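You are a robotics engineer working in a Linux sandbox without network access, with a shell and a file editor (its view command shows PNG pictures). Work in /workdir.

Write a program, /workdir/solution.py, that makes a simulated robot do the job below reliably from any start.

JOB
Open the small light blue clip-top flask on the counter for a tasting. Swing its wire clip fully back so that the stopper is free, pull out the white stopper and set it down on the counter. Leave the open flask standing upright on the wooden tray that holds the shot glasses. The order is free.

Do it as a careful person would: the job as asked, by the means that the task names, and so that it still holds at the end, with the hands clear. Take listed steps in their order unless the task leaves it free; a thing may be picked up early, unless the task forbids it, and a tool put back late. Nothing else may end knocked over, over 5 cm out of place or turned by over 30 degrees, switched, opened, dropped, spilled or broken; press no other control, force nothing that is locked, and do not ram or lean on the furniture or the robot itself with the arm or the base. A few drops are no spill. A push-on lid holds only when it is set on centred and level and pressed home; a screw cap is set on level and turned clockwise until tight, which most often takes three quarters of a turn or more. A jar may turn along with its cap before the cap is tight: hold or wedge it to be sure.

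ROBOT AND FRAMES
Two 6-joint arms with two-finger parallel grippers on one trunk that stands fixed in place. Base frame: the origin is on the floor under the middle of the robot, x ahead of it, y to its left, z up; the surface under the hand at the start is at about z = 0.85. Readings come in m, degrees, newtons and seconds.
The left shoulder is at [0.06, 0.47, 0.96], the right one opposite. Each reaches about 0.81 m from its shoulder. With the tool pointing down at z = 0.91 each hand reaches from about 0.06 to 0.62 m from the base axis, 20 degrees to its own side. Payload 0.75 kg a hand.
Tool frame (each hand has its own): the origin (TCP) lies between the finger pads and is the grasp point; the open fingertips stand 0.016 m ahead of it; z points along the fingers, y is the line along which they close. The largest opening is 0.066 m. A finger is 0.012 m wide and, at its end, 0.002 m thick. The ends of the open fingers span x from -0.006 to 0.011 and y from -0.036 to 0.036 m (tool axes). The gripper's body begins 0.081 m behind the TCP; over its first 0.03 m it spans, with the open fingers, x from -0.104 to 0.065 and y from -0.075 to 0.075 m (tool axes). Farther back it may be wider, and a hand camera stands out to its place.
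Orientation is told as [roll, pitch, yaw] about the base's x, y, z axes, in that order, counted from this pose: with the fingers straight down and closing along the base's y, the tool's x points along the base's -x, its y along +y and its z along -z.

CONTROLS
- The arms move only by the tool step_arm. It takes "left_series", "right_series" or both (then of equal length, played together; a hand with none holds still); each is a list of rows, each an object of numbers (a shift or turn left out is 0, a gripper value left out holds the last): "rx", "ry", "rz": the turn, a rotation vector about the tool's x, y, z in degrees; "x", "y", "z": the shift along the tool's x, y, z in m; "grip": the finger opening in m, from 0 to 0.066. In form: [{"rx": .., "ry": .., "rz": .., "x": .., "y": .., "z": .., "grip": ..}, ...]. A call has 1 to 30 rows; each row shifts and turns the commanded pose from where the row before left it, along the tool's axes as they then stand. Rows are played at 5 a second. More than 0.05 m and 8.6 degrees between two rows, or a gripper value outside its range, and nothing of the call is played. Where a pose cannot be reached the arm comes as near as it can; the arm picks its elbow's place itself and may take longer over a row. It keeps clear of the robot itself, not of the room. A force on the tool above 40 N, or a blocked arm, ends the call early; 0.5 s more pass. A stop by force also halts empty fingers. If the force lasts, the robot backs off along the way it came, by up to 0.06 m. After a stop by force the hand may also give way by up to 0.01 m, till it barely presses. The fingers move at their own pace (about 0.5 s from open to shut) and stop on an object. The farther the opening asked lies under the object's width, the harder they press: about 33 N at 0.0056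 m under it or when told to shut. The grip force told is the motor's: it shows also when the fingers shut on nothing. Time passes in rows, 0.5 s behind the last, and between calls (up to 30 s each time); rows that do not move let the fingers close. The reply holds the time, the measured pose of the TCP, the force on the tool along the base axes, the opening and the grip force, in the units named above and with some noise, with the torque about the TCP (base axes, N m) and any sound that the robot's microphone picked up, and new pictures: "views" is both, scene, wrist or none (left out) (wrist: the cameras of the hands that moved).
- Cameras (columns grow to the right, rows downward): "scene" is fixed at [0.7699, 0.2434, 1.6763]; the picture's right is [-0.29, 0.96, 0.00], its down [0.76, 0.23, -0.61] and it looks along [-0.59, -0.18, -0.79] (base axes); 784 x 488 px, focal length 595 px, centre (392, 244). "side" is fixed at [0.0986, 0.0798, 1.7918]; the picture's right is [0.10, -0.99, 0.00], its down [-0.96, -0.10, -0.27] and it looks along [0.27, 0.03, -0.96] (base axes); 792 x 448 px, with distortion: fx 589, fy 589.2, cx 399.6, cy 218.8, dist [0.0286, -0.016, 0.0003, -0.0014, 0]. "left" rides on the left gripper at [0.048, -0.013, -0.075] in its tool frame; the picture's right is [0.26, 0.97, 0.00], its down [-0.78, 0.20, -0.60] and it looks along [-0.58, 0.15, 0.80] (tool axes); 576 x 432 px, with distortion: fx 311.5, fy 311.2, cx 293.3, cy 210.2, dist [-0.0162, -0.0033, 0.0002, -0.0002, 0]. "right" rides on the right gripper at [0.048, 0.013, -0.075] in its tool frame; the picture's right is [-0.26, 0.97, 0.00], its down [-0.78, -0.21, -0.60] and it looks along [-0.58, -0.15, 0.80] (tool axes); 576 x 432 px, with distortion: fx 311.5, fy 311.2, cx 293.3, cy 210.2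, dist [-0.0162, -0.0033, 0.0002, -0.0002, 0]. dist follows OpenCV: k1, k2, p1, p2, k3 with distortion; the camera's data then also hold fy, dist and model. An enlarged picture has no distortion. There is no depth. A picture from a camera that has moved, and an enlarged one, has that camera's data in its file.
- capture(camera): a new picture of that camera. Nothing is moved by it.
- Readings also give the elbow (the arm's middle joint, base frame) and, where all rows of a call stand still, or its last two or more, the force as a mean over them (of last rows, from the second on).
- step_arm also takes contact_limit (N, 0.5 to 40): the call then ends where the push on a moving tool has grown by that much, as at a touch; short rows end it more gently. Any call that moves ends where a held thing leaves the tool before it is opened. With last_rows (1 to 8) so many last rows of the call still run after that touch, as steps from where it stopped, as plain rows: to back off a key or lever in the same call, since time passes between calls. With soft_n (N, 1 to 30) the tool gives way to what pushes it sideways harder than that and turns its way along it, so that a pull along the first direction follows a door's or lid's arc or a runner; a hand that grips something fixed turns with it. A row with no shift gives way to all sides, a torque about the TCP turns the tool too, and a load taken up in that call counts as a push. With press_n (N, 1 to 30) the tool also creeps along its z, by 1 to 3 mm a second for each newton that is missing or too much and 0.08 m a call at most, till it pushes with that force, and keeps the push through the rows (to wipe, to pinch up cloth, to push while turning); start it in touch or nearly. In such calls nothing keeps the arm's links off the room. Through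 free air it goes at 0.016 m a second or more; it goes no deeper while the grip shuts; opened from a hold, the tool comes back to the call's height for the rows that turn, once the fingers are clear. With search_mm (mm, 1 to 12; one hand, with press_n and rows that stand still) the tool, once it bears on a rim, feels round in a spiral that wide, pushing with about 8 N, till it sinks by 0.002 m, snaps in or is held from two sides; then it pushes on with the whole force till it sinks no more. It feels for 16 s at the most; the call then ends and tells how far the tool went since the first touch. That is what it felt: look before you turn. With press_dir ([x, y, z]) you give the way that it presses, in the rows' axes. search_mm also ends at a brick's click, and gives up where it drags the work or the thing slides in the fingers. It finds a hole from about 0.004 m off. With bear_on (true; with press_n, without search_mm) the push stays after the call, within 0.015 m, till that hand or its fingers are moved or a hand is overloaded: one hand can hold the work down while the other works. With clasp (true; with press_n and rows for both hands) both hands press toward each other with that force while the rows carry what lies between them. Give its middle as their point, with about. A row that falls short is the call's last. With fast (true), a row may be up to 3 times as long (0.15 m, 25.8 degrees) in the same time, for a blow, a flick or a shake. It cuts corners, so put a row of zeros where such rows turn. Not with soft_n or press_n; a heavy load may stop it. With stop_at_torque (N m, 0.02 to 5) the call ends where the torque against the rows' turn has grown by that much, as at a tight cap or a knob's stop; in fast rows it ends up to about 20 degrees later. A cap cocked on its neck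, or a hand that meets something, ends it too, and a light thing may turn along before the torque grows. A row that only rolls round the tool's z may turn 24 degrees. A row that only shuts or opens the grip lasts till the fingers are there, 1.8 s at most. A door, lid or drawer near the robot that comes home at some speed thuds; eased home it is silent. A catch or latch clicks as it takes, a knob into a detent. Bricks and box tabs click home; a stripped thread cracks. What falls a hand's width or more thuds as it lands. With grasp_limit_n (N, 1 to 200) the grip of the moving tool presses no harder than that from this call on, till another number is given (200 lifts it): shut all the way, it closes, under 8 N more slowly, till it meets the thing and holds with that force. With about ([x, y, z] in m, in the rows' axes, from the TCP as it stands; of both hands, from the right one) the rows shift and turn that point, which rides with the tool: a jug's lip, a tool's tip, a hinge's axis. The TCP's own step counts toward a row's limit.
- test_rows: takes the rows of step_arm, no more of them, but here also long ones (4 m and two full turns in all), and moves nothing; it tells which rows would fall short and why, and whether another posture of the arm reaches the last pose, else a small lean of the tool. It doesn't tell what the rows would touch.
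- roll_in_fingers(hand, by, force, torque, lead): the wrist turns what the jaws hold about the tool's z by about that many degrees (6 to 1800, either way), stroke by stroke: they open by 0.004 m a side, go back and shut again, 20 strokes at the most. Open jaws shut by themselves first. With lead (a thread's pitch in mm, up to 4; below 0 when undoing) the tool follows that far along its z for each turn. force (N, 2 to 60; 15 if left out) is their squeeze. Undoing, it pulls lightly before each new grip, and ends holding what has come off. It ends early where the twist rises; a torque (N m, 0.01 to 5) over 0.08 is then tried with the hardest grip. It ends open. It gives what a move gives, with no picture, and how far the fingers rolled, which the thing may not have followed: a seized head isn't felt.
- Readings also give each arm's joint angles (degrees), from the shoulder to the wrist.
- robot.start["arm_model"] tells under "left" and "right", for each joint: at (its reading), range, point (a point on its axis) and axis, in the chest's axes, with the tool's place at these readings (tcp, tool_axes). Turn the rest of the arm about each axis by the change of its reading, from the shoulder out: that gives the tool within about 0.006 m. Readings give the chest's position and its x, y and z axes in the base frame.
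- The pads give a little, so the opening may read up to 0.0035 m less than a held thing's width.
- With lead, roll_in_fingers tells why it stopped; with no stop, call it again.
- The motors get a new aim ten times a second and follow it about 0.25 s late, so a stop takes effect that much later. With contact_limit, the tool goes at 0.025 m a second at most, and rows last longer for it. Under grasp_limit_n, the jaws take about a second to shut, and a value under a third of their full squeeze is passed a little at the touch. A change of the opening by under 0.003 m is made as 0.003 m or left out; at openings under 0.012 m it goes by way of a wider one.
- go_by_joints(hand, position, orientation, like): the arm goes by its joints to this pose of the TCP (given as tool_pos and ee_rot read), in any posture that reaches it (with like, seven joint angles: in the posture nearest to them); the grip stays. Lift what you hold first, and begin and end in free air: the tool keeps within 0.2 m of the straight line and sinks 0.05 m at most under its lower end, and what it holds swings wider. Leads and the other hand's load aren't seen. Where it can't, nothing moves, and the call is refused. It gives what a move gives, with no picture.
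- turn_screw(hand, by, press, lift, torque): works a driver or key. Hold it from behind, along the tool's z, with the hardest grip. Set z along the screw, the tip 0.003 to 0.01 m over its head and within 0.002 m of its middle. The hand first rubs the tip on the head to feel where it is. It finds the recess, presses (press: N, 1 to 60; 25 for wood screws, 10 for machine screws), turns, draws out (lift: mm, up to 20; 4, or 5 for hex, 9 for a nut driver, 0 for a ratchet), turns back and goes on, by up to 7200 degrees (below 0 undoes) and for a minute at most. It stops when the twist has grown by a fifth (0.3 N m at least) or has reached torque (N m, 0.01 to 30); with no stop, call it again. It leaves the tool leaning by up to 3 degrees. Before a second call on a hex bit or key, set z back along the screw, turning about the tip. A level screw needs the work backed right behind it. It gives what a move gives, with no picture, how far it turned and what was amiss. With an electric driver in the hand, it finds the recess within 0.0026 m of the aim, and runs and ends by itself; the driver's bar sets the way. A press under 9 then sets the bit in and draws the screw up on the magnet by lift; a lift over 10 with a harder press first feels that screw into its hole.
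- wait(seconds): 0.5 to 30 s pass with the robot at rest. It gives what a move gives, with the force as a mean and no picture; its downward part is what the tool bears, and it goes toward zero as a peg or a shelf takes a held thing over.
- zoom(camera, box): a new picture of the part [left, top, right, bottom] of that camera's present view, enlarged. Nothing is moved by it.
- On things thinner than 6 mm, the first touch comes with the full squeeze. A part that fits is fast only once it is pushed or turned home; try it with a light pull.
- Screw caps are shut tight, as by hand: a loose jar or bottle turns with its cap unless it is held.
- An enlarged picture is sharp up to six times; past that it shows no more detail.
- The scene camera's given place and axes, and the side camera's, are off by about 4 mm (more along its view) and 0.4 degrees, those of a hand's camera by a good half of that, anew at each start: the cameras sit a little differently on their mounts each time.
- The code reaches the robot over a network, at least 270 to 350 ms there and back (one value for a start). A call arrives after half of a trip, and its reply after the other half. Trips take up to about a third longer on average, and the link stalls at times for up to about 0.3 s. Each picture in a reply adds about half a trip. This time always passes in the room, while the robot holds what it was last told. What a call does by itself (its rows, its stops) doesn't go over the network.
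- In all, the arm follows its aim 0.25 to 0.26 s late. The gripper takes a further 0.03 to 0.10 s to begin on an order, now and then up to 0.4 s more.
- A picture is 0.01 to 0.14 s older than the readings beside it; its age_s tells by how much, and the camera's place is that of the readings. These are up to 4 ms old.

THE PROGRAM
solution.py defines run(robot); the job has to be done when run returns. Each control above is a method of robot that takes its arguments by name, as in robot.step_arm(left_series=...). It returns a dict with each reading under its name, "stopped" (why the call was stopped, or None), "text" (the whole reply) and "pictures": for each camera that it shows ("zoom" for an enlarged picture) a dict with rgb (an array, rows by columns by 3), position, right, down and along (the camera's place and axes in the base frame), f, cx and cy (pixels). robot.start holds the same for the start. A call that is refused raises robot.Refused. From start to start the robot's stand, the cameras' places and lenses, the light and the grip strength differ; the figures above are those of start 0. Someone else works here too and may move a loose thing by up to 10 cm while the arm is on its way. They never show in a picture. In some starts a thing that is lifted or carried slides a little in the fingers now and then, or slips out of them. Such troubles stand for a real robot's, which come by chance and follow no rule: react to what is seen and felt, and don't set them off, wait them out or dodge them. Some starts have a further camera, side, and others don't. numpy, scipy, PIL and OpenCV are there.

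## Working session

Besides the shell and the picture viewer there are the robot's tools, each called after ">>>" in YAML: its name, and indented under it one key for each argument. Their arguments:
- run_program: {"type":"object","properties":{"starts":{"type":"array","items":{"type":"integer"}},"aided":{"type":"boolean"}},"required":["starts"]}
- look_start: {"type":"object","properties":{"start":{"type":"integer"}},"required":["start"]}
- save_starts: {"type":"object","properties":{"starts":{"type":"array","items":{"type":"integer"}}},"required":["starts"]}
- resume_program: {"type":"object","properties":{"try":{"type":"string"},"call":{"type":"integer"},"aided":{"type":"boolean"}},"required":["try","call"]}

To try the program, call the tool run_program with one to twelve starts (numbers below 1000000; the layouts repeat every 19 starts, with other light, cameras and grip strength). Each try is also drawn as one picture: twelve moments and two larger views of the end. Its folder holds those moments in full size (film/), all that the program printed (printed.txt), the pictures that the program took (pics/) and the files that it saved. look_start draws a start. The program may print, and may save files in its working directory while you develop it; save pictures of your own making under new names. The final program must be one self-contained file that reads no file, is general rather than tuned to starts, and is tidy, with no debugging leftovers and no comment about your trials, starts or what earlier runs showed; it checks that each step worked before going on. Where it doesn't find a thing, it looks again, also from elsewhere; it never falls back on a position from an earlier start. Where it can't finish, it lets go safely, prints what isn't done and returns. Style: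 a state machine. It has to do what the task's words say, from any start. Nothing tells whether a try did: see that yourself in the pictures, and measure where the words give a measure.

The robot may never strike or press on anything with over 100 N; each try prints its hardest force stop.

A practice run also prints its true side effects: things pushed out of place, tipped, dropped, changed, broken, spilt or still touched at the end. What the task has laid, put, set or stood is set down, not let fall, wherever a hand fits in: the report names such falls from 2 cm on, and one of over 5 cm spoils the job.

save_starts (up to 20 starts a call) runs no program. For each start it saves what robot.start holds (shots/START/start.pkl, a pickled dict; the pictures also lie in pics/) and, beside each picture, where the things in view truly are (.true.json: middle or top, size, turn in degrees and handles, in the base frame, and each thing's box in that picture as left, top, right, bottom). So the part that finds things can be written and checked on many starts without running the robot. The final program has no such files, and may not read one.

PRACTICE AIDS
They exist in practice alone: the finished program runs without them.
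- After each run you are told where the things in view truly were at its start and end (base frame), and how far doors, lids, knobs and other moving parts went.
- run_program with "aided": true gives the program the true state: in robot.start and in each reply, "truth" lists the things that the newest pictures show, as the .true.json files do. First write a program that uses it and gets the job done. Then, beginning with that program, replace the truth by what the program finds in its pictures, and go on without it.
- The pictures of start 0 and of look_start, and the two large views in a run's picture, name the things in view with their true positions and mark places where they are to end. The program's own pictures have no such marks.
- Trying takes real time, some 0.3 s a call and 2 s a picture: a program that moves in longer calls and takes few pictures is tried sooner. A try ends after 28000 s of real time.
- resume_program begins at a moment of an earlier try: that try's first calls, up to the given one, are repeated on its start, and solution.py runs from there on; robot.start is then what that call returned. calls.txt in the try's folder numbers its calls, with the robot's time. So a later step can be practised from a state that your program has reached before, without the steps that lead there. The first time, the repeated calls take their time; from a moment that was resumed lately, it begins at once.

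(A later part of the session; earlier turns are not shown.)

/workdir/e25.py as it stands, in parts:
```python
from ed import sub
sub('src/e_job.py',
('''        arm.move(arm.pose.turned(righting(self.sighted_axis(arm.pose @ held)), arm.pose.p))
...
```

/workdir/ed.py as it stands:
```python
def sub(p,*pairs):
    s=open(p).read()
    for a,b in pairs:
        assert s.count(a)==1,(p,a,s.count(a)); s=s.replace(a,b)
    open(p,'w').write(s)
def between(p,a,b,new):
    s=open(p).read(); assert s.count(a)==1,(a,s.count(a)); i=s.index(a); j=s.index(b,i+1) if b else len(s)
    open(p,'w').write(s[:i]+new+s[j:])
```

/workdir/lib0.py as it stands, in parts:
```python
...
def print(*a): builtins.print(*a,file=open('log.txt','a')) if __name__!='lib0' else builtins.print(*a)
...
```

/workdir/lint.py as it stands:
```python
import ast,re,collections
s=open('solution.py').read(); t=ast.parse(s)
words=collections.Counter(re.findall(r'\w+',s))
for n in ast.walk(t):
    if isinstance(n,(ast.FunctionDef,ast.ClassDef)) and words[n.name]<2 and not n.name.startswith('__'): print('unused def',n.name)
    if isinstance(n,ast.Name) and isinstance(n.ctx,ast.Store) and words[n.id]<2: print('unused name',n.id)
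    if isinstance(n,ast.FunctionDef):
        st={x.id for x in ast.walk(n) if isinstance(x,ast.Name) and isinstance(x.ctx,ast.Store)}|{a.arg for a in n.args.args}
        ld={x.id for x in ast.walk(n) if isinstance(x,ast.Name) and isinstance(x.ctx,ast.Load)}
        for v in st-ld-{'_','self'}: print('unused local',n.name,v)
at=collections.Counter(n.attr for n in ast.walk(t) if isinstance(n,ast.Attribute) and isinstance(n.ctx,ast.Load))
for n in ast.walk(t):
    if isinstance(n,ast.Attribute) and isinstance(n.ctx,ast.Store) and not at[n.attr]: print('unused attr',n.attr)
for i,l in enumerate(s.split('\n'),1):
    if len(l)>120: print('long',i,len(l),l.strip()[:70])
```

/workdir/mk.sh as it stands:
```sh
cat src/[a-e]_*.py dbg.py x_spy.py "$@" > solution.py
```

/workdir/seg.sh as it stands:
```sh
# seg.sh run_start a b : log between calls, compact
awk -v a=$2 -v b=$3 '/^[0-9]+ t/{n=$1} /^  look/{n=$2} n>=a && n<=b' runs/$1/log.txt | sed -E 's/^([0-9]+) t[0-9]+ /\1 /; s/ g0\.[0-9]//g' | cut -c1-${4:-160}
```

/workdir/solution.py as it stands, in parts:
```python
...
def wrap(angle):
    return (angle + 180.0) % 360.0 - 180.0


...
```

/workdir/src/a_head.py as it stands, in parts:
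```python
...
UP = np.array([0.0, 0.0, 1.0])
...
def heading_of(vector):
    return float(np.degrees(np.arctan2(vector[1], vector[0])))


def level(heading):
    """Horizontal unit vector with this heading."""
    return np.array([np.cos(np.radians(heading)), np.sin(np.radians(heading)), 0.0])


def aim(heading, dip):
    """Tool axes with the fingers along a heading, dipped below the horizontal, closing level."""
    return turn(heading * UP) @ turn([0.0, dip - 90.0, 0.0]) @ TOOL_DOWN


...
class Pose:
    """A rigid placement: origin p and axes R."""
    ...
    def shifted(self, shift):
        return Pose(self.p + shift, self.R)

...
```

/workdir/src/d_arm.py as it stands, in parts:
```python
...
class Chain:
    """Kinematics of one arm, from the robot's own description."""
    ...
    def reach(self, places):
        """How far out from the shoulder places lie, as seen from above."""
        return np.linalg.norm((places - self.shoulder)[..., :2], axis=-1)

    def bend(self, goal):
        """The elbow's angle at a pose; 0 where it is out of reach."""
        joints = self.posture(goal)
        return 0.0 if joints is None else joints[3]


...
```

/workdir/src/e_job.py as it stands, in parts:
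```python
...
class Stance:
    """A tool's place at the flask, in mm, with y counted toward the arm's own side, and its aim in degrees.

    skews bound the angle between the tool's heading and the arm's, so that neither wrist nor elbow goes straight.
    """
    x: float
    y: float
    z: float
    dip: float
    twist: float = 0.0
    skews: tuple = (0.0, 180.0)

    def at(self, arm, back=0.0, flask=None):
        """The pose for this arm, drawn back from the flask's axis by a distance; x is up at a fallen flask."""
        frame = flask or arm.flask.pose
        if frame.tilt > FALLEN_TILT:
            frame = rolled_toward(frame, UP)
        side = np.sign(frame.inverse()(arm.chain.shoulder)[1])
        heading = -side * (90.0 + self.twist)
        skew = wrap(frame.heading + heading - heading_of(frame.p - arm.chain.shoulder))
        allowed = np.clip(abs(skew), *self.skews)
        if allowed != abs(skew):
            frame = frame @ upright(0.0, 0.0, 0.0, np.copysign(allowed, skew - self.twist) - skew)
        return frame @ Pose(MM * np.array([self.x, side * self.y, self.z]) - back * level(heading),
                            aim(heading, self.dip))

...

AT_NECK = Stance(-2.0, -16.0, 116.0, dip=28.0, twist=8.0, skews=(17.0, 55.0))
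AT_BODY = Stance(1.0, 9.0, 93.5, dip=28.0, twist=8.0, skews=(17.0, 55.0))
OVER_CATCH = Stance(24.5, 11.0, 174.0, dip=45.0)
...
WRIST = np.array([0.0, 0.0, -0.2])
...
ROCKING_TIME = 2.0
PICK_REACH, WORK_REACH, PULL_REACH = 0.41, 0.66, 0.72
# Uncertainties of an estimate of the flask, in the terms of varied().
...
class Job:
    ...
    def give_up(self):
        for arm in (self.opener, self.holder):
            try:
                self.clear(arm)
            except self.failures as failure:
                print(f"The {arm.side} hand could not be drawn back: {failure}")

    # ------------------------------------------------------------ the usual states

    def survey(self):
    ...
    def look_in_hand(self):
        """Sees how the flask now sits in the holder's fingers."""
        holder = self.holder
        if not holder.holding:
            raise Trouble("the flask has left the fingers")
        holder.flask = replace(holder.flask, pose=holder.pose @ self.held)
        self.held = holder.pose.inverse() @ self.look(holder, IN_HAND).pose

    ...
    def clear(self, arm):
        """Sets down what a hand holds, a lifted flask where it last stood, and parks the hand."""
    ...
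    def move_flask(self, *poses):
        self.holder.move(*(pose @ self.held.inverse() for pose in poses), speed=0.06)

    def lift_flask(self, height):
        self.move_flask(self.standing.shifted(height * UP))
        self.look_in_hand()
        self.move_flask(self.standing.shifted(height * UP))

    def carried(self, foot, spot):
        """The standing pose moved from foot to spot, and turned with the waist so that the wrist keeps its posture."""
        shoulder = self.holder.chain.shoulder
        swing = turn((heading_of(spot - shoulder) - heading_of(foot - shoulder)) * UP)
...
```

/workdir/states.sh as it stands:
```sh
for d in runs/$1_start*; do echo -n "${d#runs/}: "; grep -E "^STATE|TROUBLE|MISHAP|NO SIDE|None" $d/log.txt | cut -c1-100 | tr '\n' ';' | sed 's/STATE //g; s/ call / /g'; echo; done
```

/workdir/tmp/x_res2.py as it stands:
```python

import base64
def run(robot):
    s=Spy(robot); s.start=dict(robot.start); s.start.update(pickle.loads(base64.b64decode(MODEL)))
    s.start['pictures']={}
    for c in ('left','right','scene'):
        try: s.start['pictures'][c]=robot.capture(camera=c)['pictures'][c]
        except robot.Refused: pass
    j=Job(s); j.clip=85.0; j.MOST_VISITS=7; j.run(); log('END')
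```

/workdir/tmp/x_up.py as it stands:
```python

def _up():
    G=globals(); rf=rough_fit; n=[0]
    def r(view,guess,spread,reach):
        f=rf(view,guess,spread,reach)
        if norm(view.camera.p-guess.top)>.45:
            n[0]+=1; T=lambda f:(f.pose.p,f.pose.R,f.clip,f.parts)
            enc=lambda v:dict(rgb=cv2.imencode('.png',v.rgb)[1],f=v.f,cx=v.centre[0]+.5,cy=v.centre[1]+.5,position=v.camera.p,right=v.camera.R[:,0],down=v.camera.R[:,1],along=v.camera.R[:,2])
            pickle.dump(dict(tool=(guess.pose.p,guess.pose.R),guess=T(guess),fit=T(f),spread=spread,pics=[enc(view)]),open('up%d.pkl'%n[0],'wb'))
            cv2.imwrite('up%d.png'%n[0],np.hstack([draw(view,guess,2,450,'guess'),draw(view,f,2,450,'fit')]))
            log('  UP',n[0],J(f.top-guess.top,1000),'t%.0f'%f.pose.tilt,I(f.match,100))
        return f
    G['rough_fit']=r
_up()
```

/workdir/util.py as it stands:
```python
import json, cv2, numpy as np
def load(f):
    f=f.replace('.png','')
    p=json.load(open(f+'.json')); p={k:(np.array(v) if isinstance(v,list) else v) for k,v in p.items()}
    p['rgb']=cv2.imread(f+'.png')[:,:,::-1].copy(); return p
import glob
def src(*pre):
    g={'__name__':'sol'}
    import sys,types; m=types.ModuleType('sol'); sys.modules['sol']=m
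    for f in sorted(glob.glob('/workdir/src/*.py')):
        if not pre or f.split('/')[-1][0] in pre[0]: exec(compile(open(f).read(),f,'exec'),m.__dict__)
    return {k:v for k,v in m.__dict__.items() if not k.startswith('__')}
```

```bash
cd /workdir && sh states.sh 060; sh states.sh 061; sh seg.sh 060_start22 0 300 175 | grep -vE "^[0-9]+ [LR]2 " | head -170
```

```text
060_start22: survey 0;  FLASK None;stand_up 9;survey 57;approach 61;hold_neck 70;present 82;TROUBLE present the left arm does not reach [ 0.45 -0.08  1.05];recover 85;survey 98;approach 102;hold_neck 111;present 127;TROUBLE present the left arm does not reach [ 0.46 -0.08  1.06];recover 130;survey 143;approach 147;hold_neck 156;present 166;TROUBLE present the left camera does not find the flask where it was;recover 172;TROUBLE recover stopped in row 2 (left hand): the force on the tool passed its limit at 40 N (the re;recover 181;TROUBLE recover stopped in row 2 (left hand): the force on the tool passed its limit at 40 N (the re;recover 186;TROUBLE recover stopped in row 2 (left hand): the force on the tool passed its limit at 40 N (the re;recover 191;survey 210;approach 214;hold_body 223;present 235;TROUBLE present stopped in row 3 (left hand): the force on the tool passed its limit at 40 N (the re;recover 244;TROUBLE recover stopped in row 2 (left hand): the force on the tool passed its limit at 40 N (the re;
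061_start23: survey 0;stand_up 4;survey 61;approach 65;hold_neck 74;present 84;release_catch 132;hold_body 160;swing_clip 179;carry 206;steady_flask 229;pull_stopper 246;lay_stopper 267;leave_flask 287;
STATE survey call 0
1 GO left 302 269 1110 j 22 -28 0 116 32 66 -54 
2 GO right 301 -269 1109 j 22 -28 0 116 32 66 -54 
  TRAY 432 200 850 0
  FLASK None
5 R16 [280 -150 1110] j(72 0 101 55) F[-9 -14 -10] w66.0 | f[381 -54 864] y-89 t89 c6.0 s[309 -56 868] 89 
  FLASK ('461 -54 857', -177, 't84', '55 44 15')
STATE stand_up call 9
10 GO right 359 -82 991 j 56 20 0 77 -10 73 -129 
  look 12 r d [-3.6 -1.4 1.3] r [0.4 -2.2 1.8] m 83 57 3 clip 85 tool [-121.8 14.0 108.7] h-0
13 R6 [375 -64 925] j(79 -12 64 -128) F[-1 -1 6] w66.0 | f[381 -54 864] y-89 t89 c6.0 s[309 -56 868] 89 
  look 15 r d [-4.0 5.5 -5.4] r [0.8 -2.8 -0.8] m 82 52 19 clip 85 tool [-58.8 3.8 80.5] h1
16 R4 [371 -59 917] j(81 -15 61 -124) F[2 1 5] w66.0 | f[381 -54 864] y-89 t89 c6.0 s[309 -56 868] 89 
17 R3 [374 -58 909] j(82 -16 60 -124) F[2 4 6] w66.0 | f[381 -54 864] y-89 t89 c6.0 s[309 -56 868] 89 
18 R3 [377 -59 902] j(82 -16 59 -124) F[1 2 6] w66.0 | f[381 -54 864] y-89 t89 c6.0 s[309 -56 868] 89 
19 R3 [378 -58 894] j(82 -16 58 -124) F[0 2 5] w66.0 | f[381 -54 864] y-89 t89 c6.0 s[309 -56 868] 89 
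20 R3 [381 -58 886] j(82 -16 57 -124) F[1 2 4] w66.0 | f[381 -54 864] y-89 t89 c6.0 s[309 -56 868] 89 
  look 23 r d [-1.6 2.9 -0.4] r [0.2 -0.6 0.4] m 84 42 19 clip 85 tool [-14.9 3.1 70.0] h1
  look 26 r d [0.0 0.1 0.1] r [0.1 -0.1 -0.1] m 84 46 18 clip 85 tool [-15.7 0.2 71.6] h1
36 R13 [339 -110 1034] j(84 -14 74 -128) F[12 16 1] w47.9 g25.9 | f[335 -106 1022] y-88 t88 c5.9 s[264 -111 1027] 88 
  SPOT 460 -54 850 wish 410 -50 960
37 GO right 339 -111 1030 j 58 10 0 84 -14 74 103 
38 GO right 452 -58 1062 j 64 23 0 84 -79 61 103 
39 R8 [451 -55 953] j(91 -88 59 120) F[1 1 4] w47.3 g24.1 | f[464 -70 939] y63 t8 c5.9 s[465 -77 1011] 8 
  UP 1 [-4.6 19.8 10.8] t2 38 42 1
50 R6 [452 -54 934] j(92 -92 60 124) F[0 -1 -1] w47.3 g23.8 | f[465 -71 921] y62 t8 c5.9 s[467 -78 992] 8 
55 R6 [453 -54 959] j(91 -90 60 120) F[0 -2 -10] w66.0 | f[461 -63 920] y61 t0 c5.9 s[458 -61 991] 0 
56 R12 [381 -69 1071] j(94 -80 68 107) F[2 0 -10] w66.0 | f[461 -63 920] y61 t0 c5.9 s[458 -61 991] 0 
57 GO right 300 -270 1109 j 22 -28 0 116 30 66 -54 
STATE survey call 57
58 GO left 302 269 1110 j 22 -28 0 116 32 66 -54 
59 GO right 300 -270 1109 j 22 -28 0 116 31 66 -54 
  TRAY 432 200 850 0
  FLASK ('455 -59 850', -32, 't0', '70 47 8')
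STATE approach call 61
62 L29 [482 21 965] j(55 64 74 -95) F[6 -2 6] w65.9 | f[461 -63 920] y61 t0 c5.9 s[458 -61 991] 0 
  FLASK ('455 -58 850', -31, 't0', '40 47 8')
  look 66 l d [1.2 -1.8 2.8] r [-1.6 -2.9 0.9] m 76 52 7 clip 85 tool [-22.1 82.5 113.4] h-79
68 L5 [468 -29 967] j(49 64 69 -93) F[-23 18 -0] w65.9 | f[461 -63 920] y61 t0 c5.9 s[458 -61 991] 0 
  look 70 l d [0.2 0.1 -0.3] r [0.7 -0.1 0.6] m 79 47 42 clip 5 tool [-7.5 32.2 114.4] h-78
STATE hold_neck call 70
71 L4 [457 -66 968] j(40 62 68 -86) F[-24 23 -2] w65.9 | f[461 -63 920] y61 t0 c5.9 s[458 -61 991] 0 
  look 73 l d [-0.3 -0.3 -0.2] r [0.5 -0.2 0.9] m 82 42 41 clip 5 tool [1.6 -5.3 116.0] h-79
74 L3 [454 -77 967] j(37 61 67 -84) F[-27 23 -1] w65.9 | f[461 -63 920] y61 t0 c5.9 s[458 -61 991] 0 
  look 78 l d [-0.1 -0.0 -0.0] r [-0.1 -0.1 0.0] m 83 37 41 clip 5 tool [5.1 -15.8 115.6] h-78
STATE present call 82
  SIGHT 456 -61 850
84 GO right 300 -270 1109 j 22 -28 0 116 31 66 -54 
  SIGHT 456 -61 850
  SPOT 460 -54 850 wish 410 -50 960
TROUBLE present the left arm does not reach [ 0.45 -0.08  1.05]
STATE recover call 85
86 L6 [457 -80 977] j(37 62 66 -85) F[-25 20 -5] w13.3 g25.8 R6 [300 -271 1108] j(116 30 67 -54) F[-1 -1 -5] w66.0 | f[464 -65 925] y62 t1 c5.9 s[460 -64 996] 1 
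88 GO right 300 -270 1110 j 22 -28 0 116 31 67 -55 
93 L7 [456 -80 972] j(36 62 66 -85) F[-11 9 -4] w13.3 g26.0 | f[463 -63 921] y61 t4 c5.9 s[459 -66 992] 4 
95 L5 [461 -64 982] j(41 63 67 -88) F[29 -25 -1] w21.4 | f[463 -59 920] y61 t0 c5.9 s[460 -57 991] 0 
97 L10 [460 4 1071] j(51 63 74 -86) F[2 -3 -7] w66.0 | f[463 -59 920] y61 t0 c5.9 s[460 -57 991] 0 
98 GO left 301 268 1111 j 22 -27 0 115 32 67 -55 
STATE survey call 98
99 GO left 301 268 1110 j 22 -28 0 116 32 67 -55 
100 GO right 300 -270 1109 j 22 -28 0 116 31 67 -54 
  TRAY 432 200 850 0
  FLASK ('458 -55 850', -30, 't0', '69 42 41')
STATE approach call 102
103 L29 [483 26 966] j(56 64 74 -96) F[6 -3 6] w66.0 | f[463 -59 920] y61 t0 c5.9 s[460 -57 991] 0 
  FLASK ('458 -54 850', -30, 't0', '40 41 42')
  look 107 l d [1.0 -1.8 2.6] r [-0.3 -3.3 1.1] m 76 53 45 clip 5 tool [-20.5 82.3 112.8] h-80
109 L5 [472 -24 967] j(50 63 68 -93) F[-23 18 -1] w66.0 | f[463 -59 920] y61 t0 c5.9 s[460 -57 991] 0 
  look 111 l d [-0.1 -0.5 -0.3] r [0.5 -0.0 -2.2] m 79 48 43 clip 5 tool [-8.1 33.6 114.2] h-76
STATE hold_neck call 111
112 L4 [458 -61 968] j(42 60 67 -86) F[-24 22 -1] w66.0 | f[463 -59 920] y61 t0 c5.9 s[460 -57 991] 0 
  look 114 l d [-0.0 0.7 -0.3] r [-0.1 0.1 1.1] m 82 43 40 clip 5 tool [0.3 -5.4 115.9] h-77
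115 L3 [456 -71 968] j(39 60 67 -84) F[-26 23 -2] w66.0 | f[463 -59 920] y61 t0 c5.9 s[460 -57 991] 0 
  look 117 l d [-2.4 -7.9 3.9] r [0.1 -0.7 -0.4] m 72 49 44 clip 5 tool [1.4 -7.6 112.4] h-77
  look 122 l d [0.6 0.6 -0.2] r [-0.0 -0.1 -0.5] m 68 42 48 clip 5 tool [4.2 -14.0 116.2] h-76
124 GO left 456 -78 979 j 41 56 0 35 59 67 -82 
STATE present call 127
  SIGHT 486 -138 850
129 GO right 300 -270 1109 j 22 -28 0 116 31 67 -54 
  SIGHT 487 -137 850
  SPOT 460 -54 850 wish 410 -50 960
TROUBLE present the left arm does not reach [ 0.46 -0.08  1.06]
STATE recover call 130
131 L6 [456 -80 981] j(35 61 67 -82) F[-26 20 -6] w11.8 g26.3 R6 [299 -271 1108] j(116 31 67 -54) F[-1 0 -5] w66.0 | f[464 -60 922] y62 t1 c5.9 s[462 -60 994] 1 
133 GO right 300 -270 1109 j 22 -28 0 116 31 67 -54 
138 L7 [457 -79 982] j(34 60 68 -81) F[14 -10 1] w11.8 g25.9 | f[465 -58 923] y61 t2 c5.9 s[462 -59 995] 2 
140 L5 [462 -62 990] j(38 60 69 -83) F[24 -21 -1] w19.8 | f[465 -55 920] y61 t0 c5.9 s[462 -53 991] 0 
142 L9 [464 6 1070] j(48 60 75 -82) F[17 -12 -0] w66.0 | f[465 -55 920] y61 t0 c5.9 s[462 -53 991] 0 
143 GO left 301 267 1111 j 22 -27 0 115 32 67 -55 
STATE survey call 143
144 GO left 302 269 1110 j 22 -27 0 116 32 66 -54 
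145 GO right 300 -270 1109 j 22 -28 0 116 31 67 -54 
  TRAY 432 200 850 0
  FLASK ('459 -51 850', -31, 't0', '69 44 40')
STATE approach call 147
148 L29 [484 28 965] j(56 64 74 -96) F[7 -2 7] w66.0 | f[465 -55 920] y61 t0 c5.9 s[462 -53 991] 0 
  FLASK ('459 -51 850', -30, 't0', '39 45 42')
  look 152 l d [1.5 -1.2 2.4] r [-0.7 -3.2 1.0] m 74 49 45 clip 5 tool [-21.2 80.8 112.7] h-80
154 L5 [472 -20 966] j(51 64 68 -93) F[-23 18 -0] w66.0 | f[465 -55 920] y61 t0 c5.9 s[462 -53 991] 0 
  look 156 l d [-0.4 -0.5 -0.3] r [0.0 -0.3 6.2] m 78 48 43 clip 9 tool [-4.2 33.3 113.2] h-84
STATE hold_neck call 156
157 L4 [460 -58 968] j(44 62 66 -88) F[-24 21 -1] w66.0 | f[465 -55 920] y61 t0 c5.9 s[462 -53 991] 0 
  look 159 l d [-0.3 -0.5 -0.2] r [1.4 -0.3 0.8] m 83 42 43 clip 9 tool [0.6 -6.1 116.7] h-84
  look 162 l d [-1.1 -0.5 0.1] r [-0.2 -0.7 -0.1] m 84 38 49 clip 9 tool [1.3 -14.8 115.8] h-85
STATE present call 166
  SIGHT 459 -53 850
168 GO right 300 -270 1109 j 22 -28 0 116 31 67 -54 
  SIGHT 459 -53 850
  SPOT 460 -54 850 wish 410 -50 960
170 L9 [458 -68 1046] j(17 55 77 -68) F[-16 12 -4] w13.3 g25.7 | f[461 -52 962] y60 t2 c5.9 s[460 -52 1033] 2 
  look 172 l d [0.0 0.0 0.0] r [0.0 0.0 0.0] m 84 38 49 clip 9 tool [1.3 -14.8 115.8] h-85
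TROUBLE present the left camera does not find the flask where it was
STATE recover call 172
173 L4 [458 -67 1050] j(15 54 77 -67) F[-8 6 -3] w13.3 g26.2 R4 [299 -271 1108] j(116 30 67 -54) F[-1 -2 -7] w66.0 | f[462 -51 965] y61 t2 c5.9 s[460 -51 1037] 2 
175 GO right 300 -270 1109 j 22 -28 0 116 31 66 -54 
181 GO left 457 -67 1030 j 40 55 0 26 56 74 -73 
TROUBLE recover stopped in row 2 (left hand): the force on the tool passed its limit at 40 N (the readings are from after the stop); the commanded pose is now the measured one
STATE recover call 181
184 GO right 300 -270 1109 j 22 -28 0 116 31 67 -55 
186 GO left 457 -66 1026 j 40 54 0 29 56 72 -75 
TROUBLE recover stopped in row 2 (left hand): the force on the tool passed its limit at 40 N (the readings are from after the stop); the commanded pose is now the measured one
STATE recover call 186
189 GO right 300 -270 1109 j 22 -28 0 116 31 67 -55 
191 GO left 457 -66 1024 j 40 53 0 31 57 71 -77 
TROUBLE recover stopped in row 2 (left hand): the force on the tool passed its limit at 40 N (the readings are from after the stop); the commanded pose is now the measured one
STATE recover call 191
194 GO right 300 -270 1109 j 22 -28 0 116 31 67 -55 
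207 L5 [462 -52 988] j(38 60 71 -83) F[30 -25 0] w21.4 | f[462 -51 920] y60 t1 c5.9 s[460 -48 992] 1 
209 L9 [468 11 1052] j(45 60 79 -82) F[-3 1 -9] w65.8 | f[460 -51 920] y60 t0 c5.9 s[457 -50 991] 0 
210 GO left 300 268 1111 j 22 -28 0 116 32 66 -55 
STATE survey call 210
211 GO left 301 269 1111 j 22 -28 0 116 32 66 -54 
212 GO right 300 -270 1109 j 22 -28 0 116 31 67 -54 
  TRAY 432 200 850 0
  FLASK ('455 -47 850', -33, 't0', '70 55 31')
STATE approach call 214
215 L28 [480 33 967] j(60 65 72 -98) F[7 -3 6] w65.8 | f[460 -51 920] y60 t0 c5.9 s[457 -50 991] 0 
  FLASK ('455 -46 850', -32, 't0', '37 54 35')
  look 219 l d [1.6 -2.4 2.5] r [0.0 -3.2 2.1] m 75 53 45 clip 9 tool [-23.6 81.6 113.3] h-77
221 L5 [468 -17 970] j(55 63 67 -94) F[-18 15 1] w65.8 | f[460 -51 920] y60 t0 c5.9 s[457 -50 991] 0 
  look 223 l d [0.5 0.8 -0.6] r [0.5 -0.4 6.4] m 79 53 45 clip 10 tool [-4.8 32.3 116.5] h-82
STATE hold_body call 223
224 L3 [466 -29 945] j(54 63 65 -95) F[-22 18 1] w65.8 | f[460 -51 920] y60 t0 c5.9 s[457 -50 991] 0 
  look 226 l d [-1.1 1.8 -1.6] r [0.4 0.2 -1.3] m 74 46 41 clip 10 tool [-0.6 18.2 94.2] h-80
  look 231 l d [-0.3 -0.5 0.2] r [0.0 0.0 -0.2] m 75 46 41 clip 10 tool [-1.0 9.8 93.1] h-80
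STATE present call 235
  SIGHT 453 -47 850
237 GO right 300 -270 1109 j 22 -28 0 116 31 66 -54 
  SIGHT 453 -47 850
  SPOT 458 -56 850 wish 410 -50 960
239 L10 [462 -36 1024] j(42 58 71 -81) F[-18 13 -9] w19.3 g25.3 | f[460 -46 968] y68 t2 c5.9 s[459 -47 1040] 2 
  look 241 l d [-1.0 3.6 -30.1] r [-1.7 -2.4 0.3] m 78 44 27 clip 10 tool [1.5 8.6 123.1] h-82
242 L4 [461 -40 1056] j(25 54 79 -69) F[-26 20 -10] w19.2 g26.1 | f[458 -47 999] y68 t5 c5.9 s[460 -50 1070] 5 
243 L8 [463 -42 1041] j(32 54 75 -70) F[-28 21 -9] w19.2 g25.8 | f[459 -49 984] y71 t7 c5.9 s[462 -53 1055] 7 stopped in row 3 (left hand): the force on the tool passed its li
244 GO left 463 -42 1041 j 38 51 0 31 54 75 -69 
TROUBLE present stopped in row 3 (left hand): the force on the tool passed its limit at 40 N (the readings are from after the stop); the commanded pose is now the measured one
STATE recover call 244
247 GO right 301 -270 1109 j 22 -28 0 116 31 66 -54 
250 GO left 460 -39 1029 j 38 51 0 32 55 77 -74 
TROUBLE recover stopped in row 2 (left hand): the force on the tool passed its limit at 40 N (the readings are from after the stop); the commanded pose is now the measured one
252 GO right 300 -270 1109 j 22 -28 0 116 31 66 -54 
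254 GO left 462 -38 1024 j 37 51 0 34 56 76 -75 
END
```

View /workdir/runs/060_start22/film.png

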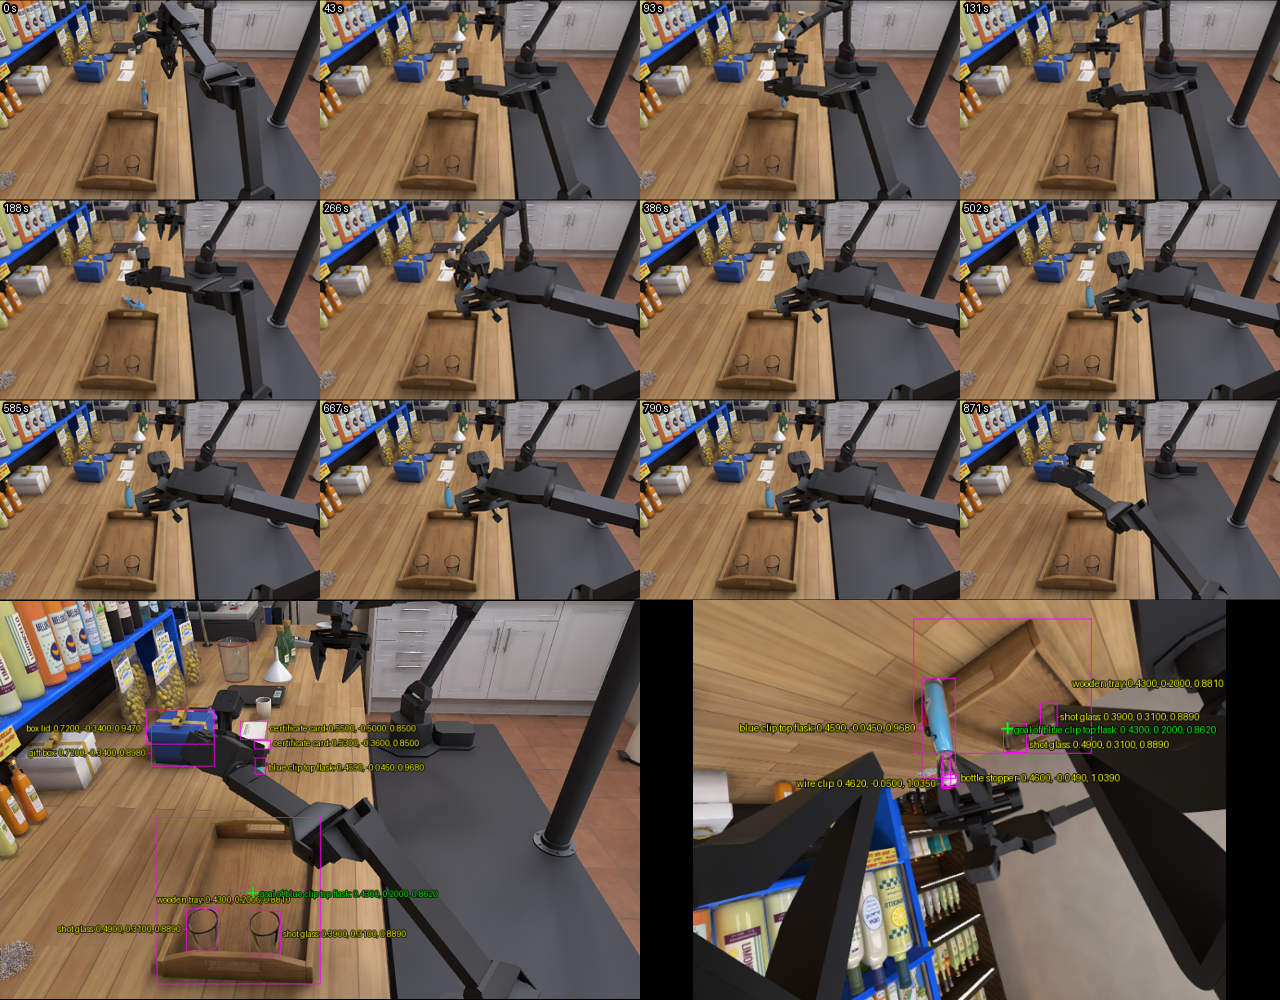

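```bash
cd /workdir && cat t57.py; for s in 20 22 23 26 28 42 45 47; do awk '/^STATE hold_neck/{f=1} /^STATE present/{if(f){print p; exit}} /^[0-9]+ t/{p=$0}' runs/058_start$s/log.txt | cut -c1-150; done; grep -h "SPOT" runs/058_start*/log.txt | sort | uniq -c | sort -rn | head -30
```

```text
from util import *; globals().update(src()); import types,pickle
st=pickle.load(open('shots/0/start.pkl','rb'))
c=Chain(st,'left'); print(c.limits)
for x,y in ((.33,.0),(.39,.03),(.39,-.06),(.44,-.06),(.49,-.01),(.45,-.14),(.54,-.04),(.45,.15),(.56,.2)):
    p=np.array([x,y,.85+.1]); h=heading_of(p-c.shoulder); out=[]
    for s in (-95,-80,-70,-60,-50,-40,-20,20,40,50,60,70,80,95):
        j=c.posture(Pose(p,aim(h+s,28))); out.append('%d:'%s+('-' if j is None else '%d/%d/%d'%tuple(j[3:6])))
    print(x,y,'r%.2f'%c.reach(p),*out)
27 t64 L2 [492 -24 966] j(69 69 43 -89) F[7 -4 9] w14.9 g32.8 | f[487 -10 920] y-89 t0 c0.0 s[490 -11 991] 0 
27 t52 L2 [391 -75 967] j(83 77 29 -94) F[4 -2 8] w14.2 g23.3 | f[385 -61 920] y-90 t1 c0.0 s[387 -60 992] 1 
23 t51 L2 [496 -26 972] j(70 75 42 -92) F[6 -3 9] w13.7 g31.8 | f[487 -11 920] y-90 t0 c-0.0 s[491 -11 992] 0 
27 t63 L2 [496 -22 969] j(69 69 42 -87) F[-3 4 7] w14.8 g22.5 | f[487 -10 920] y-90 t0 c0.0 s[490 -11 992] 0 
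23 t53 L2 [485 -33 957] j(66 68 46 -85) F[4 -1 8] w13.8 g31.1 | f[486 -11 920] y-90 t0 c0.0 s[490 -11 992] 0 
26 t52 L2 [495 -26 970] j(69 68 42 -85) F[2 -2 8] w14.3 g28.7 | f[486 -11 920] y-90 t1 c0.0 s[490 -12 992] 1 
29 t66 L2 [494 -22 973] j(70 73 44 -91) F[-3 3 8] w13.8 g31.3 | f[486 -10 920] y-90 t0 c0.0 s[489 -11 992] 0 
23 t51 L2 [483 -34 958] j(66 66 46 -83) F[2 -1 8] w13.4 g26.1 | f[485 -10 920] y-90 t1 c0.0 s[488 -11 992] 1 
      5   SPOT 422 -50 850 wish 410 -50 960
      4   SPOT 422 -52 850 wish 410 -50 960
      2   SPOT 430 -52 850 wish 410 -50 960
      2   SPOT 422 -278 850 wish 410 -200 960
      1   SPOT 458 -56 850 wish 410 -50 960
      1   SPOT 430 -294 850 wish 410 -200 960
      1   SPOT 430 -10 850 wish 410 -50 960
      1   SPOT 428 6 850 wish 410 -50 960
      1   SPOT 426 -4 850 wish 410 -50 960
      1   SPOT 418 -50 850 wish 410 -50 960
      1   SPOT 416 -50 850 wish 410 -50 960
      1   SPOT 416 -44 850 wish 410 -50 960
      1   SPOT 416 -268 850 wish 410 -200 960
      1   SPOT 408 -254 850 wish 410 -200 960
```

```bash
cd /workdir && cat src/c_find.py
```

```text
# ---------------------------------------------------------------- finding things

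CELL = 2.0 * MM
COUNTER = np.stack(np.meshgrid(np.arange(0.1, 0.9, CELL), np.arange(-0.6, 0.7, CELL), [COUNTER_Z],
                               indexing="ij"), -1)[:, :, 0]
TRAY_HALF = np.array([0.114, 0.164])
TRAY_RIMS = (0.040, 0.048)
TRAY_FLOOR = 0.009
TRAY_HEIGHT = 0.062
CHARM_POINTS = MM * np.array([[15.0, y, z] for y in (-8.0, -6.0, -4.0) for z in (46.0, 52.0, 58.0, 64.0)])
LYING = Pose(MM * np.array([-58.0, 0.0, 14.0]), turn([0.0, 90.0, 0.0]))
ON_EDGE = LYING.shifted(10.0 * MM * UP) @ upright(0.0, 0.0, 0.0, 90.0)
FALLEN_POSES = [pose.turned(turn([0.0, -rise, 0.0]), pose.p) for pose in (LYING, ON_EDGE) for rise in (0.0, 20.0)]
HALF_ROUND = upright(0.0, 0.0, 0.0, 180.0)
# Silhouettes of the open fingers for a camera on the tool's +y side.
FINGER_OUTLINES = MM * np.array([[[14.1, 41, -8], [9.1, 33, 13.9], [-1.5, 33, 14.9], [-3.7, 33, -10]],
                                 [[-9.2, -33, -10], [-3.4, -33, 18], [7.2, -33, 17.9], [13.2, -41, -8]]])


def mount_error(view, tool):
    """How far a hand's camera sits from its given place, in tool axes, told by the open fingers."""
    side = np.sign(tool.inverse()(view.camera.p)[1])
    edges = np.array([np.linspace(a, b, 14)[1:-1] for finger in FINGER_OUTLINES * [1.0, side, 1.0]
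                      for a, b in zip(finger, finger[1:])])
    outward = -side * normals_of(np.gradient(view.project(tool(edges)), axis=1).reshape(-1, 2))
    cube = np.stack(np.meshgrid(*[np.linspace(-1.0, 1.0, 15)] * 3), -1).reshape(-1, 1, 3)
    error = np.zeros(3)
    for span, blur in ((9.0 * MM, 3.0), (3.0 * MM, 1.5), (1.0 * MM, 1.0)):
        red = cv2.GaussianBlur(view.rgb[..., 0].astype(np.float32), (0, 0), blur)
        pixels = view.project(tool(edges.reshape(-1, 3) - error - span * cube))
        contrast = (sample(red, pixels + blur * outward) - sample(red, pixels - blur * outward)).mean(axis=1)
        error = error + span * cube[contrast.argmax(), 0]
    return error if contrast.max() > 15.0 else np.zeros(3)


def seen_at(view, image, points):
    """Values of a one-channel image at a grid of places; 0 where the view does not show them."""
    pixels = view.project(points)
    return sample(image.astype(np.float32), pixels) * (view.shows(pixels) & (view.depth(points) > 0.03))


def best_cell(score):
    return COUNTER[np.unravel_index(score.argmax(), score.shape)]


def standing_map(view):
    """For each cell of the counter, how much the view looks as if the flask stood there."""
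    blue = blueness(view)
    aside = np.cross(COUNTER - view.camera.p, UP)
    aside /= np.linalg.norm(aside, axis=2, keepdims=True) + 1e-9
    inside, around = ([seen_at(view, blue, COUNTER + MM * (z * UP + way * width * aside))
                       for z in heights for way in (-1.0, 1.0)]
                      for width, heights in ((7.0, (20, 38, 56, 74, 92)), (34.0, (20, 56, 92, 130))))
    return cv2.GaussianBlur(np.mean(inside, axis=0) - 1.5 * np.mean(around, axis=0), (0, 0), 2.0)


def slid_level(view, guess):
    """The guess shifted over what it rests on to where it best covers blue and white."""
    pixel = view.project(slid_onto_colours(view, guess, 0.04).top)
    return replace(guess, pose=guess.pose.shifted(view.at_height(pixel, guess.top[2]) - guess.top))


def standing_fit(view, guess, headings=range(0, 360, 30)):
    """The best fit of a flask that stands near the guess, with about one of these headings."""
    spread = np.array([15.0, 15.0, 0.5, 0.5, 0.5, 20.0, 1.0])
    starts = (replace(guess, pose=upright(*guess.pose.p, heading)) for heading in headings)
    return best_of(fit_flask([view], slid_level(view, start), spread) for start in starts)


def fallen_map(view):
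    """For each cell of the counter, how much the view looks as if the flask lay there."""
    blue = seen_at(view, blueness(view), COUNTER + LYING.p[2] * UP)
    return cv2.GaussianBlur(blue, (0, 0), 0.012 / CELL) - 2.0 * cv2.GaussianBlur(blue, (0, 0), 0.06 / CELL)


def fallen_fit(view, guess):
    """The best fit of a flask that lies, flat, on edge or propped up, with its middle near the guess's foot."""
    spread = np.array([12.0, 12.0, 5.0, 6.0, 6.0, 20.0, 1.0])
    starts = (replace(guess, pose=upright(*guess.pose.p, heading) @ lying)
              for heading in range(0, 360, 30) for lying in FALLEN_POSES)
    return best_of(fit_flask([view], slid_level(view, start), spread) for start in starts)


def charm_way(view, pose):
    """A vector toward the flask's side with the red charm; the longer, the more clearly the view tells it."""
    red, green, blue = np.moveaxis(cv2.GaussianBlur(view.tone, (0, 0), 1.0), 2, 0)
    slack = int(2.0 * MM * view.f / view.depth(pose.p)) + 1
    redness = cv2.dilate(saturated(red - 2.0 * green + blue - 0.15, 0.12), np.ones((2 * slack + 1,) * 2, np.uint8))
    body = cv2.convexHull(view.project(pose(BODY_POINTS)).astype(np.float32))
    way = np.zeros(3)
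    for frame in (pose, pose @ HALF_ROUND):
        pixels = view.project(frame(CHARM_POINTS))
        covered = np.array([cv2.pointPolygonTest(body, tuple(pixel), False) > 0 for pixel in pixels])
        shown = view.shows(pixels) & ~(covered & (frame.inverse()(view.camera.p)[0] < 0.0))
        way += frame.R[:, 0] * np.mean(shown * (sample(redness, pixels[None])[0] - 0.3))
    return way


def facing(flask, way):
    """The flask, turned half round if its +x does not point this way."""
    return flask if flask.pose.R[:, 0] @ way >= 0.0 else replace(flask, pose=flask.pose @ HALF_ROUND)


def woodness(view):
    """How much each pixel has the colour of wood, from 0 to 1."""
    red, green, blue = np.moveaxis(cv2.GaussianBlur(view.tone, (0, 0), 1.0), 2, 0)
    return np.clip((red - green - 0.02) / 0.06, 0, 1) * np.clip((green - blue - 0.06) / 0.08, 0, 1)


def stopper_map(view, z):
    """For each cell at this level, how much the view shows a small pale thing there with wood all round it."""
    places = COUNTER + (z - COUNTER_Z) * UP
    ring = cv2.circle(np.zeros((27, 27), np.uint8), (13, 13), 13, 1)
    light, grey, wood = (cv2.GaussianBlur(seen_at(view, image, places), (0, 0), 0.003 / CELL)
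                         for image in (view.tone.min(axis=2), greyness(view.tone), woodness(view)))
    wood_around = np.clip(2.0 * cv2.filter2D(wood, -1, ring / ring.sum()) - 0.6, 0, 1)
    return (light - cv2.dilate(light, ring)) * grey * wood_around


def find_stopper(views, near, reach):
    """The place, level with a point and within reach of it, where the views show the stopper; or None."""
    scores = np.maximum([stopper_map(view, near[2]) for view in views], 0.0)
    score = (scores.max(axis=0) + scores.min(axis=0)) * (np.linalg.norm(COUNTER - near, axis=2) < reach)
    return np.append(best_cell(score)[:2], near[2]) if score.max() > 0.2 else None


def edge_map(view, height):
    """The edges on wood as seen from above, in complex numbers: strength, and twice the normal's heading."""
    places = COUNTER + height * UP
    tone = cv2.GaussianBlur(sample(view.tone[..., 1], view.project(places)), (0, 0), 0.8)
    slope = np.gradient(tone, axis=0) + 1j * np.gradient(tone, axis=1)
    wood = cv2.erode(seen_at(view, woodness(view), places), np.ones((7, 7), np.uint8))
    return wood * saturated(np.abs(slope), 0.035) * np.exp(2j * np.angle(slope))


def find_tray(views, last=None):
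    """The pose of the rectangle of wooden walls that the views show best, in doubt near the last one; or None."""
    edges = [sum(edge_map(view, height) for view in views) for height in TRAY_RIMS]
    steps = CELL * np.arange(-120, 121)
    offsets = np.stack(np.meshgrid(steps, steps, indexing="ij"), -1)
    found = []
    for heading in range(-90, 90, 3):
        beyond = np.abs(offsets @ turn(heading * UP)[:2, :2]) - TRAY_HALF
        walls = []
        for axis in (0, 1):
            across = (edges[axis] * np.exp(-2j * np.radians(heading + 90.0 * axis))).real.astype(np.float32)
            narrow, wide = (np.exp(-0.5 * (beyond[..., axis] / width) ** 2) * (beyond[..., 1 - axis] < 0.0)
                            for width in (0.011, 0.025))
            walls.append(cv2.filter2D(across, -1, narrow / narrow.sum() - 0.7 * wide / wide.sum()))
        score = np.sqrt(np.maximum(walls[0], 0.0) * np.maximum(walls[1], 0.0))
        score *= (score > 0.09) * (1.0 + 0.4 * (np.linalg.norm(COUNTER - last.p, axis=2) < 0.008) if last else 1.0)
        found.append((upright(*best_cell(score), heading), score.max()))
    tray, score = max(found, key=lambda entry: entry[1])
    return tray if score > 0.0 else None


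def beyond_tray(tray, places):
    """How far places lie outside the tray's walls; negative inside."""
    return (np.abs(tray.inverse()(places)[..., :2]) - TRAY_HALF).max(axis=-1)


def free_spot(views, wish, allowed):
    """The allowed cell of the counter nearest to the wish that some view shows as bare wood."""
    clutters = []
    for view in views:
        clutter = np.abs(edge_map(view, 0.0)) ** 3 + 1.0 - seen_at(view, np.minimum(3.0 * woodness(view), 1.0), COUNTER)
        clutters.append(cv2.GaussianBlur(clutter, (0, 0), 0.006 / CELL))
    clutter = cv2.GaussianBlur(np.min(clutters, axis=0), (0, 0), 0.02 / CELL)
    distance = np.linalg.norm((COUNTER - wish)[..., :2], axis=2)
    return best_cell(allowed * 10.0 - clutter - 2.0 * distance)
```

```bash
cd /workdir && cat > t58.py <<'E'
from util import *; globals().update(src()); import types,pickle
st=pickle.load(open('shots/0/start.pkl','rb'))
c=Chain(st,'left')
for x,y in ((.39,-.06),(.42,-.05),(.44,-.06),(.49,-.01),(.46,-.055),(.45,-.12),(.54,-.04),(.50,-.13)):
    out=[]
    for s in (-55,-50,-45,-40,-35,-30,-25,-17):
        p=np.array([x,y,.85+.116]); h=heading_of(p-c.shoulder)
        t=Pose(p+.016*level(h+s),aim(h+s,28))
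        out.append('%d: w%.3f %d/%d/%d'%(s,c.reach(t(WRIST)),c.bend(t),c.bend(t.shifted(.035*UP)),c.bend(t.shifted(.084*UP))))
    print(x,y,'r%.3f'%c.reach(p),'nom %d'%(-98-h),' | '.join(out))
E
python3 t58.py
```

```text
0.39 -0.06 r0.625 nom -39 -55: w0.548 57/53/45 | -50: w0.536 63/59/52 | -45: w0.523 67/64/58 | -40: w0.512 72/69/63 | -35: w0.501 76/73/67 | -30: w0.492 79/76/70 | -25: w0.484 81/79/73 | -17: w0.473 85/82/77
0.42 -0.05 r0.633 nom -42 -55: w0.556 53/49/40 | -50: w0.544 59/56/48 | -45: w0.531 64/61/54 | -40: w0.520 69/66/60 | -35: w0.509 73/70/64 | -30: w0.500 76/73/67 | -25: w0.492 79/76/70 | -17: w0.481 82/79/74
0.44 -0.06 r0.652 nom -43 -55: w0.575 41/36/19 | -50: w0.563 49/45/35 | -45: w0.551 56/52/44 | -40: w0.539 61/57/50 | -35: w0.529 65/62/56 | -30: w0.519 69/66/60 | -25: w0.511 72/69/63 | -17: w0.501 76/73/67
0.49 -0.01 r0.645 nom -49 -55: w0.568 46/42/30 | -50: w0.555 53/50/41 | -45: w0.543 59/56/48 | -40: w0.532 64/61/54 | -35: w0.521 68/65/59 | -30: w0.512 72/69/63 | -25: w0.504 75/72/66 | -17: w0.493 78/75/70
0.46 -0.055 r0.660 nom -45 -55: w0.583 36/28/0 | -50: w0.570 45/40/27 | -45: w0.558 52/48/39 | -40: w0.547 57/54/46 | -35: w0.537 62/59/52 | -30: w0.527 66/63/56 | -25: w0.519 69/66/60 | -17: w0.509 73/70/64
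0.45 -0.12 r0.707 nom -41 -55: w0.629 0/0/0 | -50: w0.617 0/0/0 | -45: w0.605 0/0/0 | -40: w0.593 24/0/0 | -35: w0.583 35/28/0 | -30: w0.574 42/37/22 | -25: w0.566 47/43/32 | -17: w0.556 53/49/40
0.54 -0.04 r0.701 nom -51 -55: w0.622 0/0/0 | -50: w0.610 0/0/0 | -45: w0.598 10/0/0 | -40: w0.587 32/23/0 | -35: w0.576 41/35/16 | -30: w0.567 47/42/31 | -25: w0.559 51/47/38 | -17: w0.549 56/53/45
0.5 -0.13 r0.744 nom -44 -55: w0.665 0/0/0 | -50: w0.653 0/0/0 | -45: w0.641 0/0/0 | -40: w0.630 0/0/0 | -35: w0.620 0/0/0 | -30: w0.610 0/0/0 | -25: w0.602 0/0/0 | -17: w0.592 25/0/0
```

```bash
cd /workdir && rm -rf src_v9 && cp -r src src_v9 && cat > e26.py <<'E'
from ed import sub
sub('src/e_job.py',
("    skews bound the angle between the tool's heading and the arm's, so that neither wrist nor elbow goes straight.\n",
 "    An eased stance is turned about the flask where the wrist or the elbow would otherwise go straight.\n"),
("    skews: tuple = (0.0, 180.0)\n","    eased: bool = False\n"),
("""        skew = wrap(frame.heading + heading - heading_of(frame.p - arm.chain.shoulder))
        allowed = np.clip(abs(skew), *self.skews)
        if allowed != abs(skew):
""","""        if self.eased:
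            skew = wrap(frame.heading + heading - heading_of(frame.p - arm.chain.shoulder))
            allowed = np.clip(abs(skew), 17.0, np.interp(arm.chain.reach(frame.p), (LIFT_REACH, 0.71), (55.0, 17.0)))
"""),
("116.0, dip=28.0, twist=8.0, skews=(17.0, 55.0))","116.0, dip=28.0, twist=8.0, eased=True)"),
("93.5, dip=28.0, twist=8.0, skews=(17.0, 55.0))","93.5, dip=28.0, twist=8.0, eased=True)"),
("PICK_REACH, WORK_REACH, PULL_REACH = 0.41, 0.66, 0.72","PICK_REACH, LIFT_REACH, WORK_REACH, PULL_REACH = 0.41, 0.632, 0.66, 0.72"),
("""    def lift_flask(self, height):
        self.move_flask(self.standing.shifted(height * UP))
        self.look_in_hand()
        self.move_flask(self.standing.shifted(height * UP))
""","""    def lift_flask(self, height):
        \"\"\"Lifts the flask, a little inward if it stands far out, and makes up what it has slid in the fingers.\"\"\"
        inward = np.clip(self.holder.chain.reach(self.standing.p) - LIFT_REACH, 0.0, 0.4 * height)
        lifted = self.standing.shifted(height * UP - inward * self.holder.outward)
        self.move_flask(lifted)
        self.look_in_hand()
        self.move_flask(lifted)
"""),
("""        for arm in (self.opener, self.holder):
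            try:
                self.clear(arm)
            except self.failures as failure:
                print(f"The {arm.side} hand could not be drawn back: {failure}")
""","""        for arm in (self.opener, self.holder):
            for _ in range(4):
                with suppress(*self.failures):
                    self.clear(arm)
                    break
            else:
                print(f"The {arm.side} hand could not be drawn back.")
"""))
E
python3 e26.py && cat src/[a-e]_*.py > solution.py && python3 lint.py; sh mk.sh tmp/x_up.py tmp/x_res2.py tmp/model.py
```

```text
(no output)
```

>>> resume_program:
  try: "058_start22"
  call: 223
  aided: true

```text
start 22: the program ran to its end; ended at 938 s after 332 calls; force stops 0; side effects: none; picture: runs/062_start22/film.png
truly, at the start (base frame, m): wire clip middle [0.39, -0.06, 0.988], turned to 0.0 degrees (shut 0.0, open 85.0); blue clip top flask middle [0.386, -0.06, 0.92], turned -90.0 degrees; wooden tray middle [0.43, 0.2, 0.881], turned -90.0 degrees; bottle stopper middle [0.39, -0.06, 0.991], turned -90.0 degrees; shot glass middle [0.39, 0.31, 0.889], turned -90.0 degrees; shot glass middle [0.49, 0.31, 0.889], turned -90.0 degrees
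truly, at the end (base frame, m): wire clip middle [0.445, 0.152, 0.975], turned to 85.0 degrees (shut 0.0, open 85.0); blue clip top flask middle [0.425, 0.15, 0.929], turned 98.0 degrees; wooden tray middle [0.43, 0.2, 0.881], turned -90.0 degrees; shot glass middle [0.39, 0.31, 0.889], turned -90.0 degrees; shot glass middle [0.49, 0.31, 0.889], turned -90.0 degrees; certificate card middle [0.53, -0.36, 0.85], its own corners [[0.499, -0.293, 0.85], [0.486, -0.419, 0.85], [0.561, -0.427, 0.85], [0.574, -0.301, 0.85]], 100% lying open; bottle stopper middle [0.502, -0.101, 0.858], turned 73.0 degrees; certificate card middle [0.55, -0.5, 0.85], its own corners [[0.508, -0.439, 0.85], [0.517, -0.566, 0.85], [0.592, -0.561, 0.85], [0.583, -0.434, 0.85]], 100% lying open
truly, parts that move: wire clip turns from 0 (shut) to 85 (open) degrees: 0 at the start, 0 to 85 on the way, 85 at the end
```

```bash
cd /workdir && sh states.sh 062; cat src/[a-e]_*.py > solution.py && python3 lint.py && cp solution.py tmp/clean_3.py && md5sum solution.py && wc solution.py
```

```text
062_start22: survey 0;  FLASK None;stand_up 9;survey 57;approach 61;  FLASK None;hold_body 70;carry 80;steady_flask 102;present 119;release_catch 161;hold_body 190;swing_clip 209;carry 233;steady_flask 256;pull_stopper 273;lay_stopper 295;  STOPPER None;leave_flask 316;seek_stopper 326;
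a5c3346e4fddf05d8d88246549144f92  solution.py
 1571  8522 75281 solution.py
```

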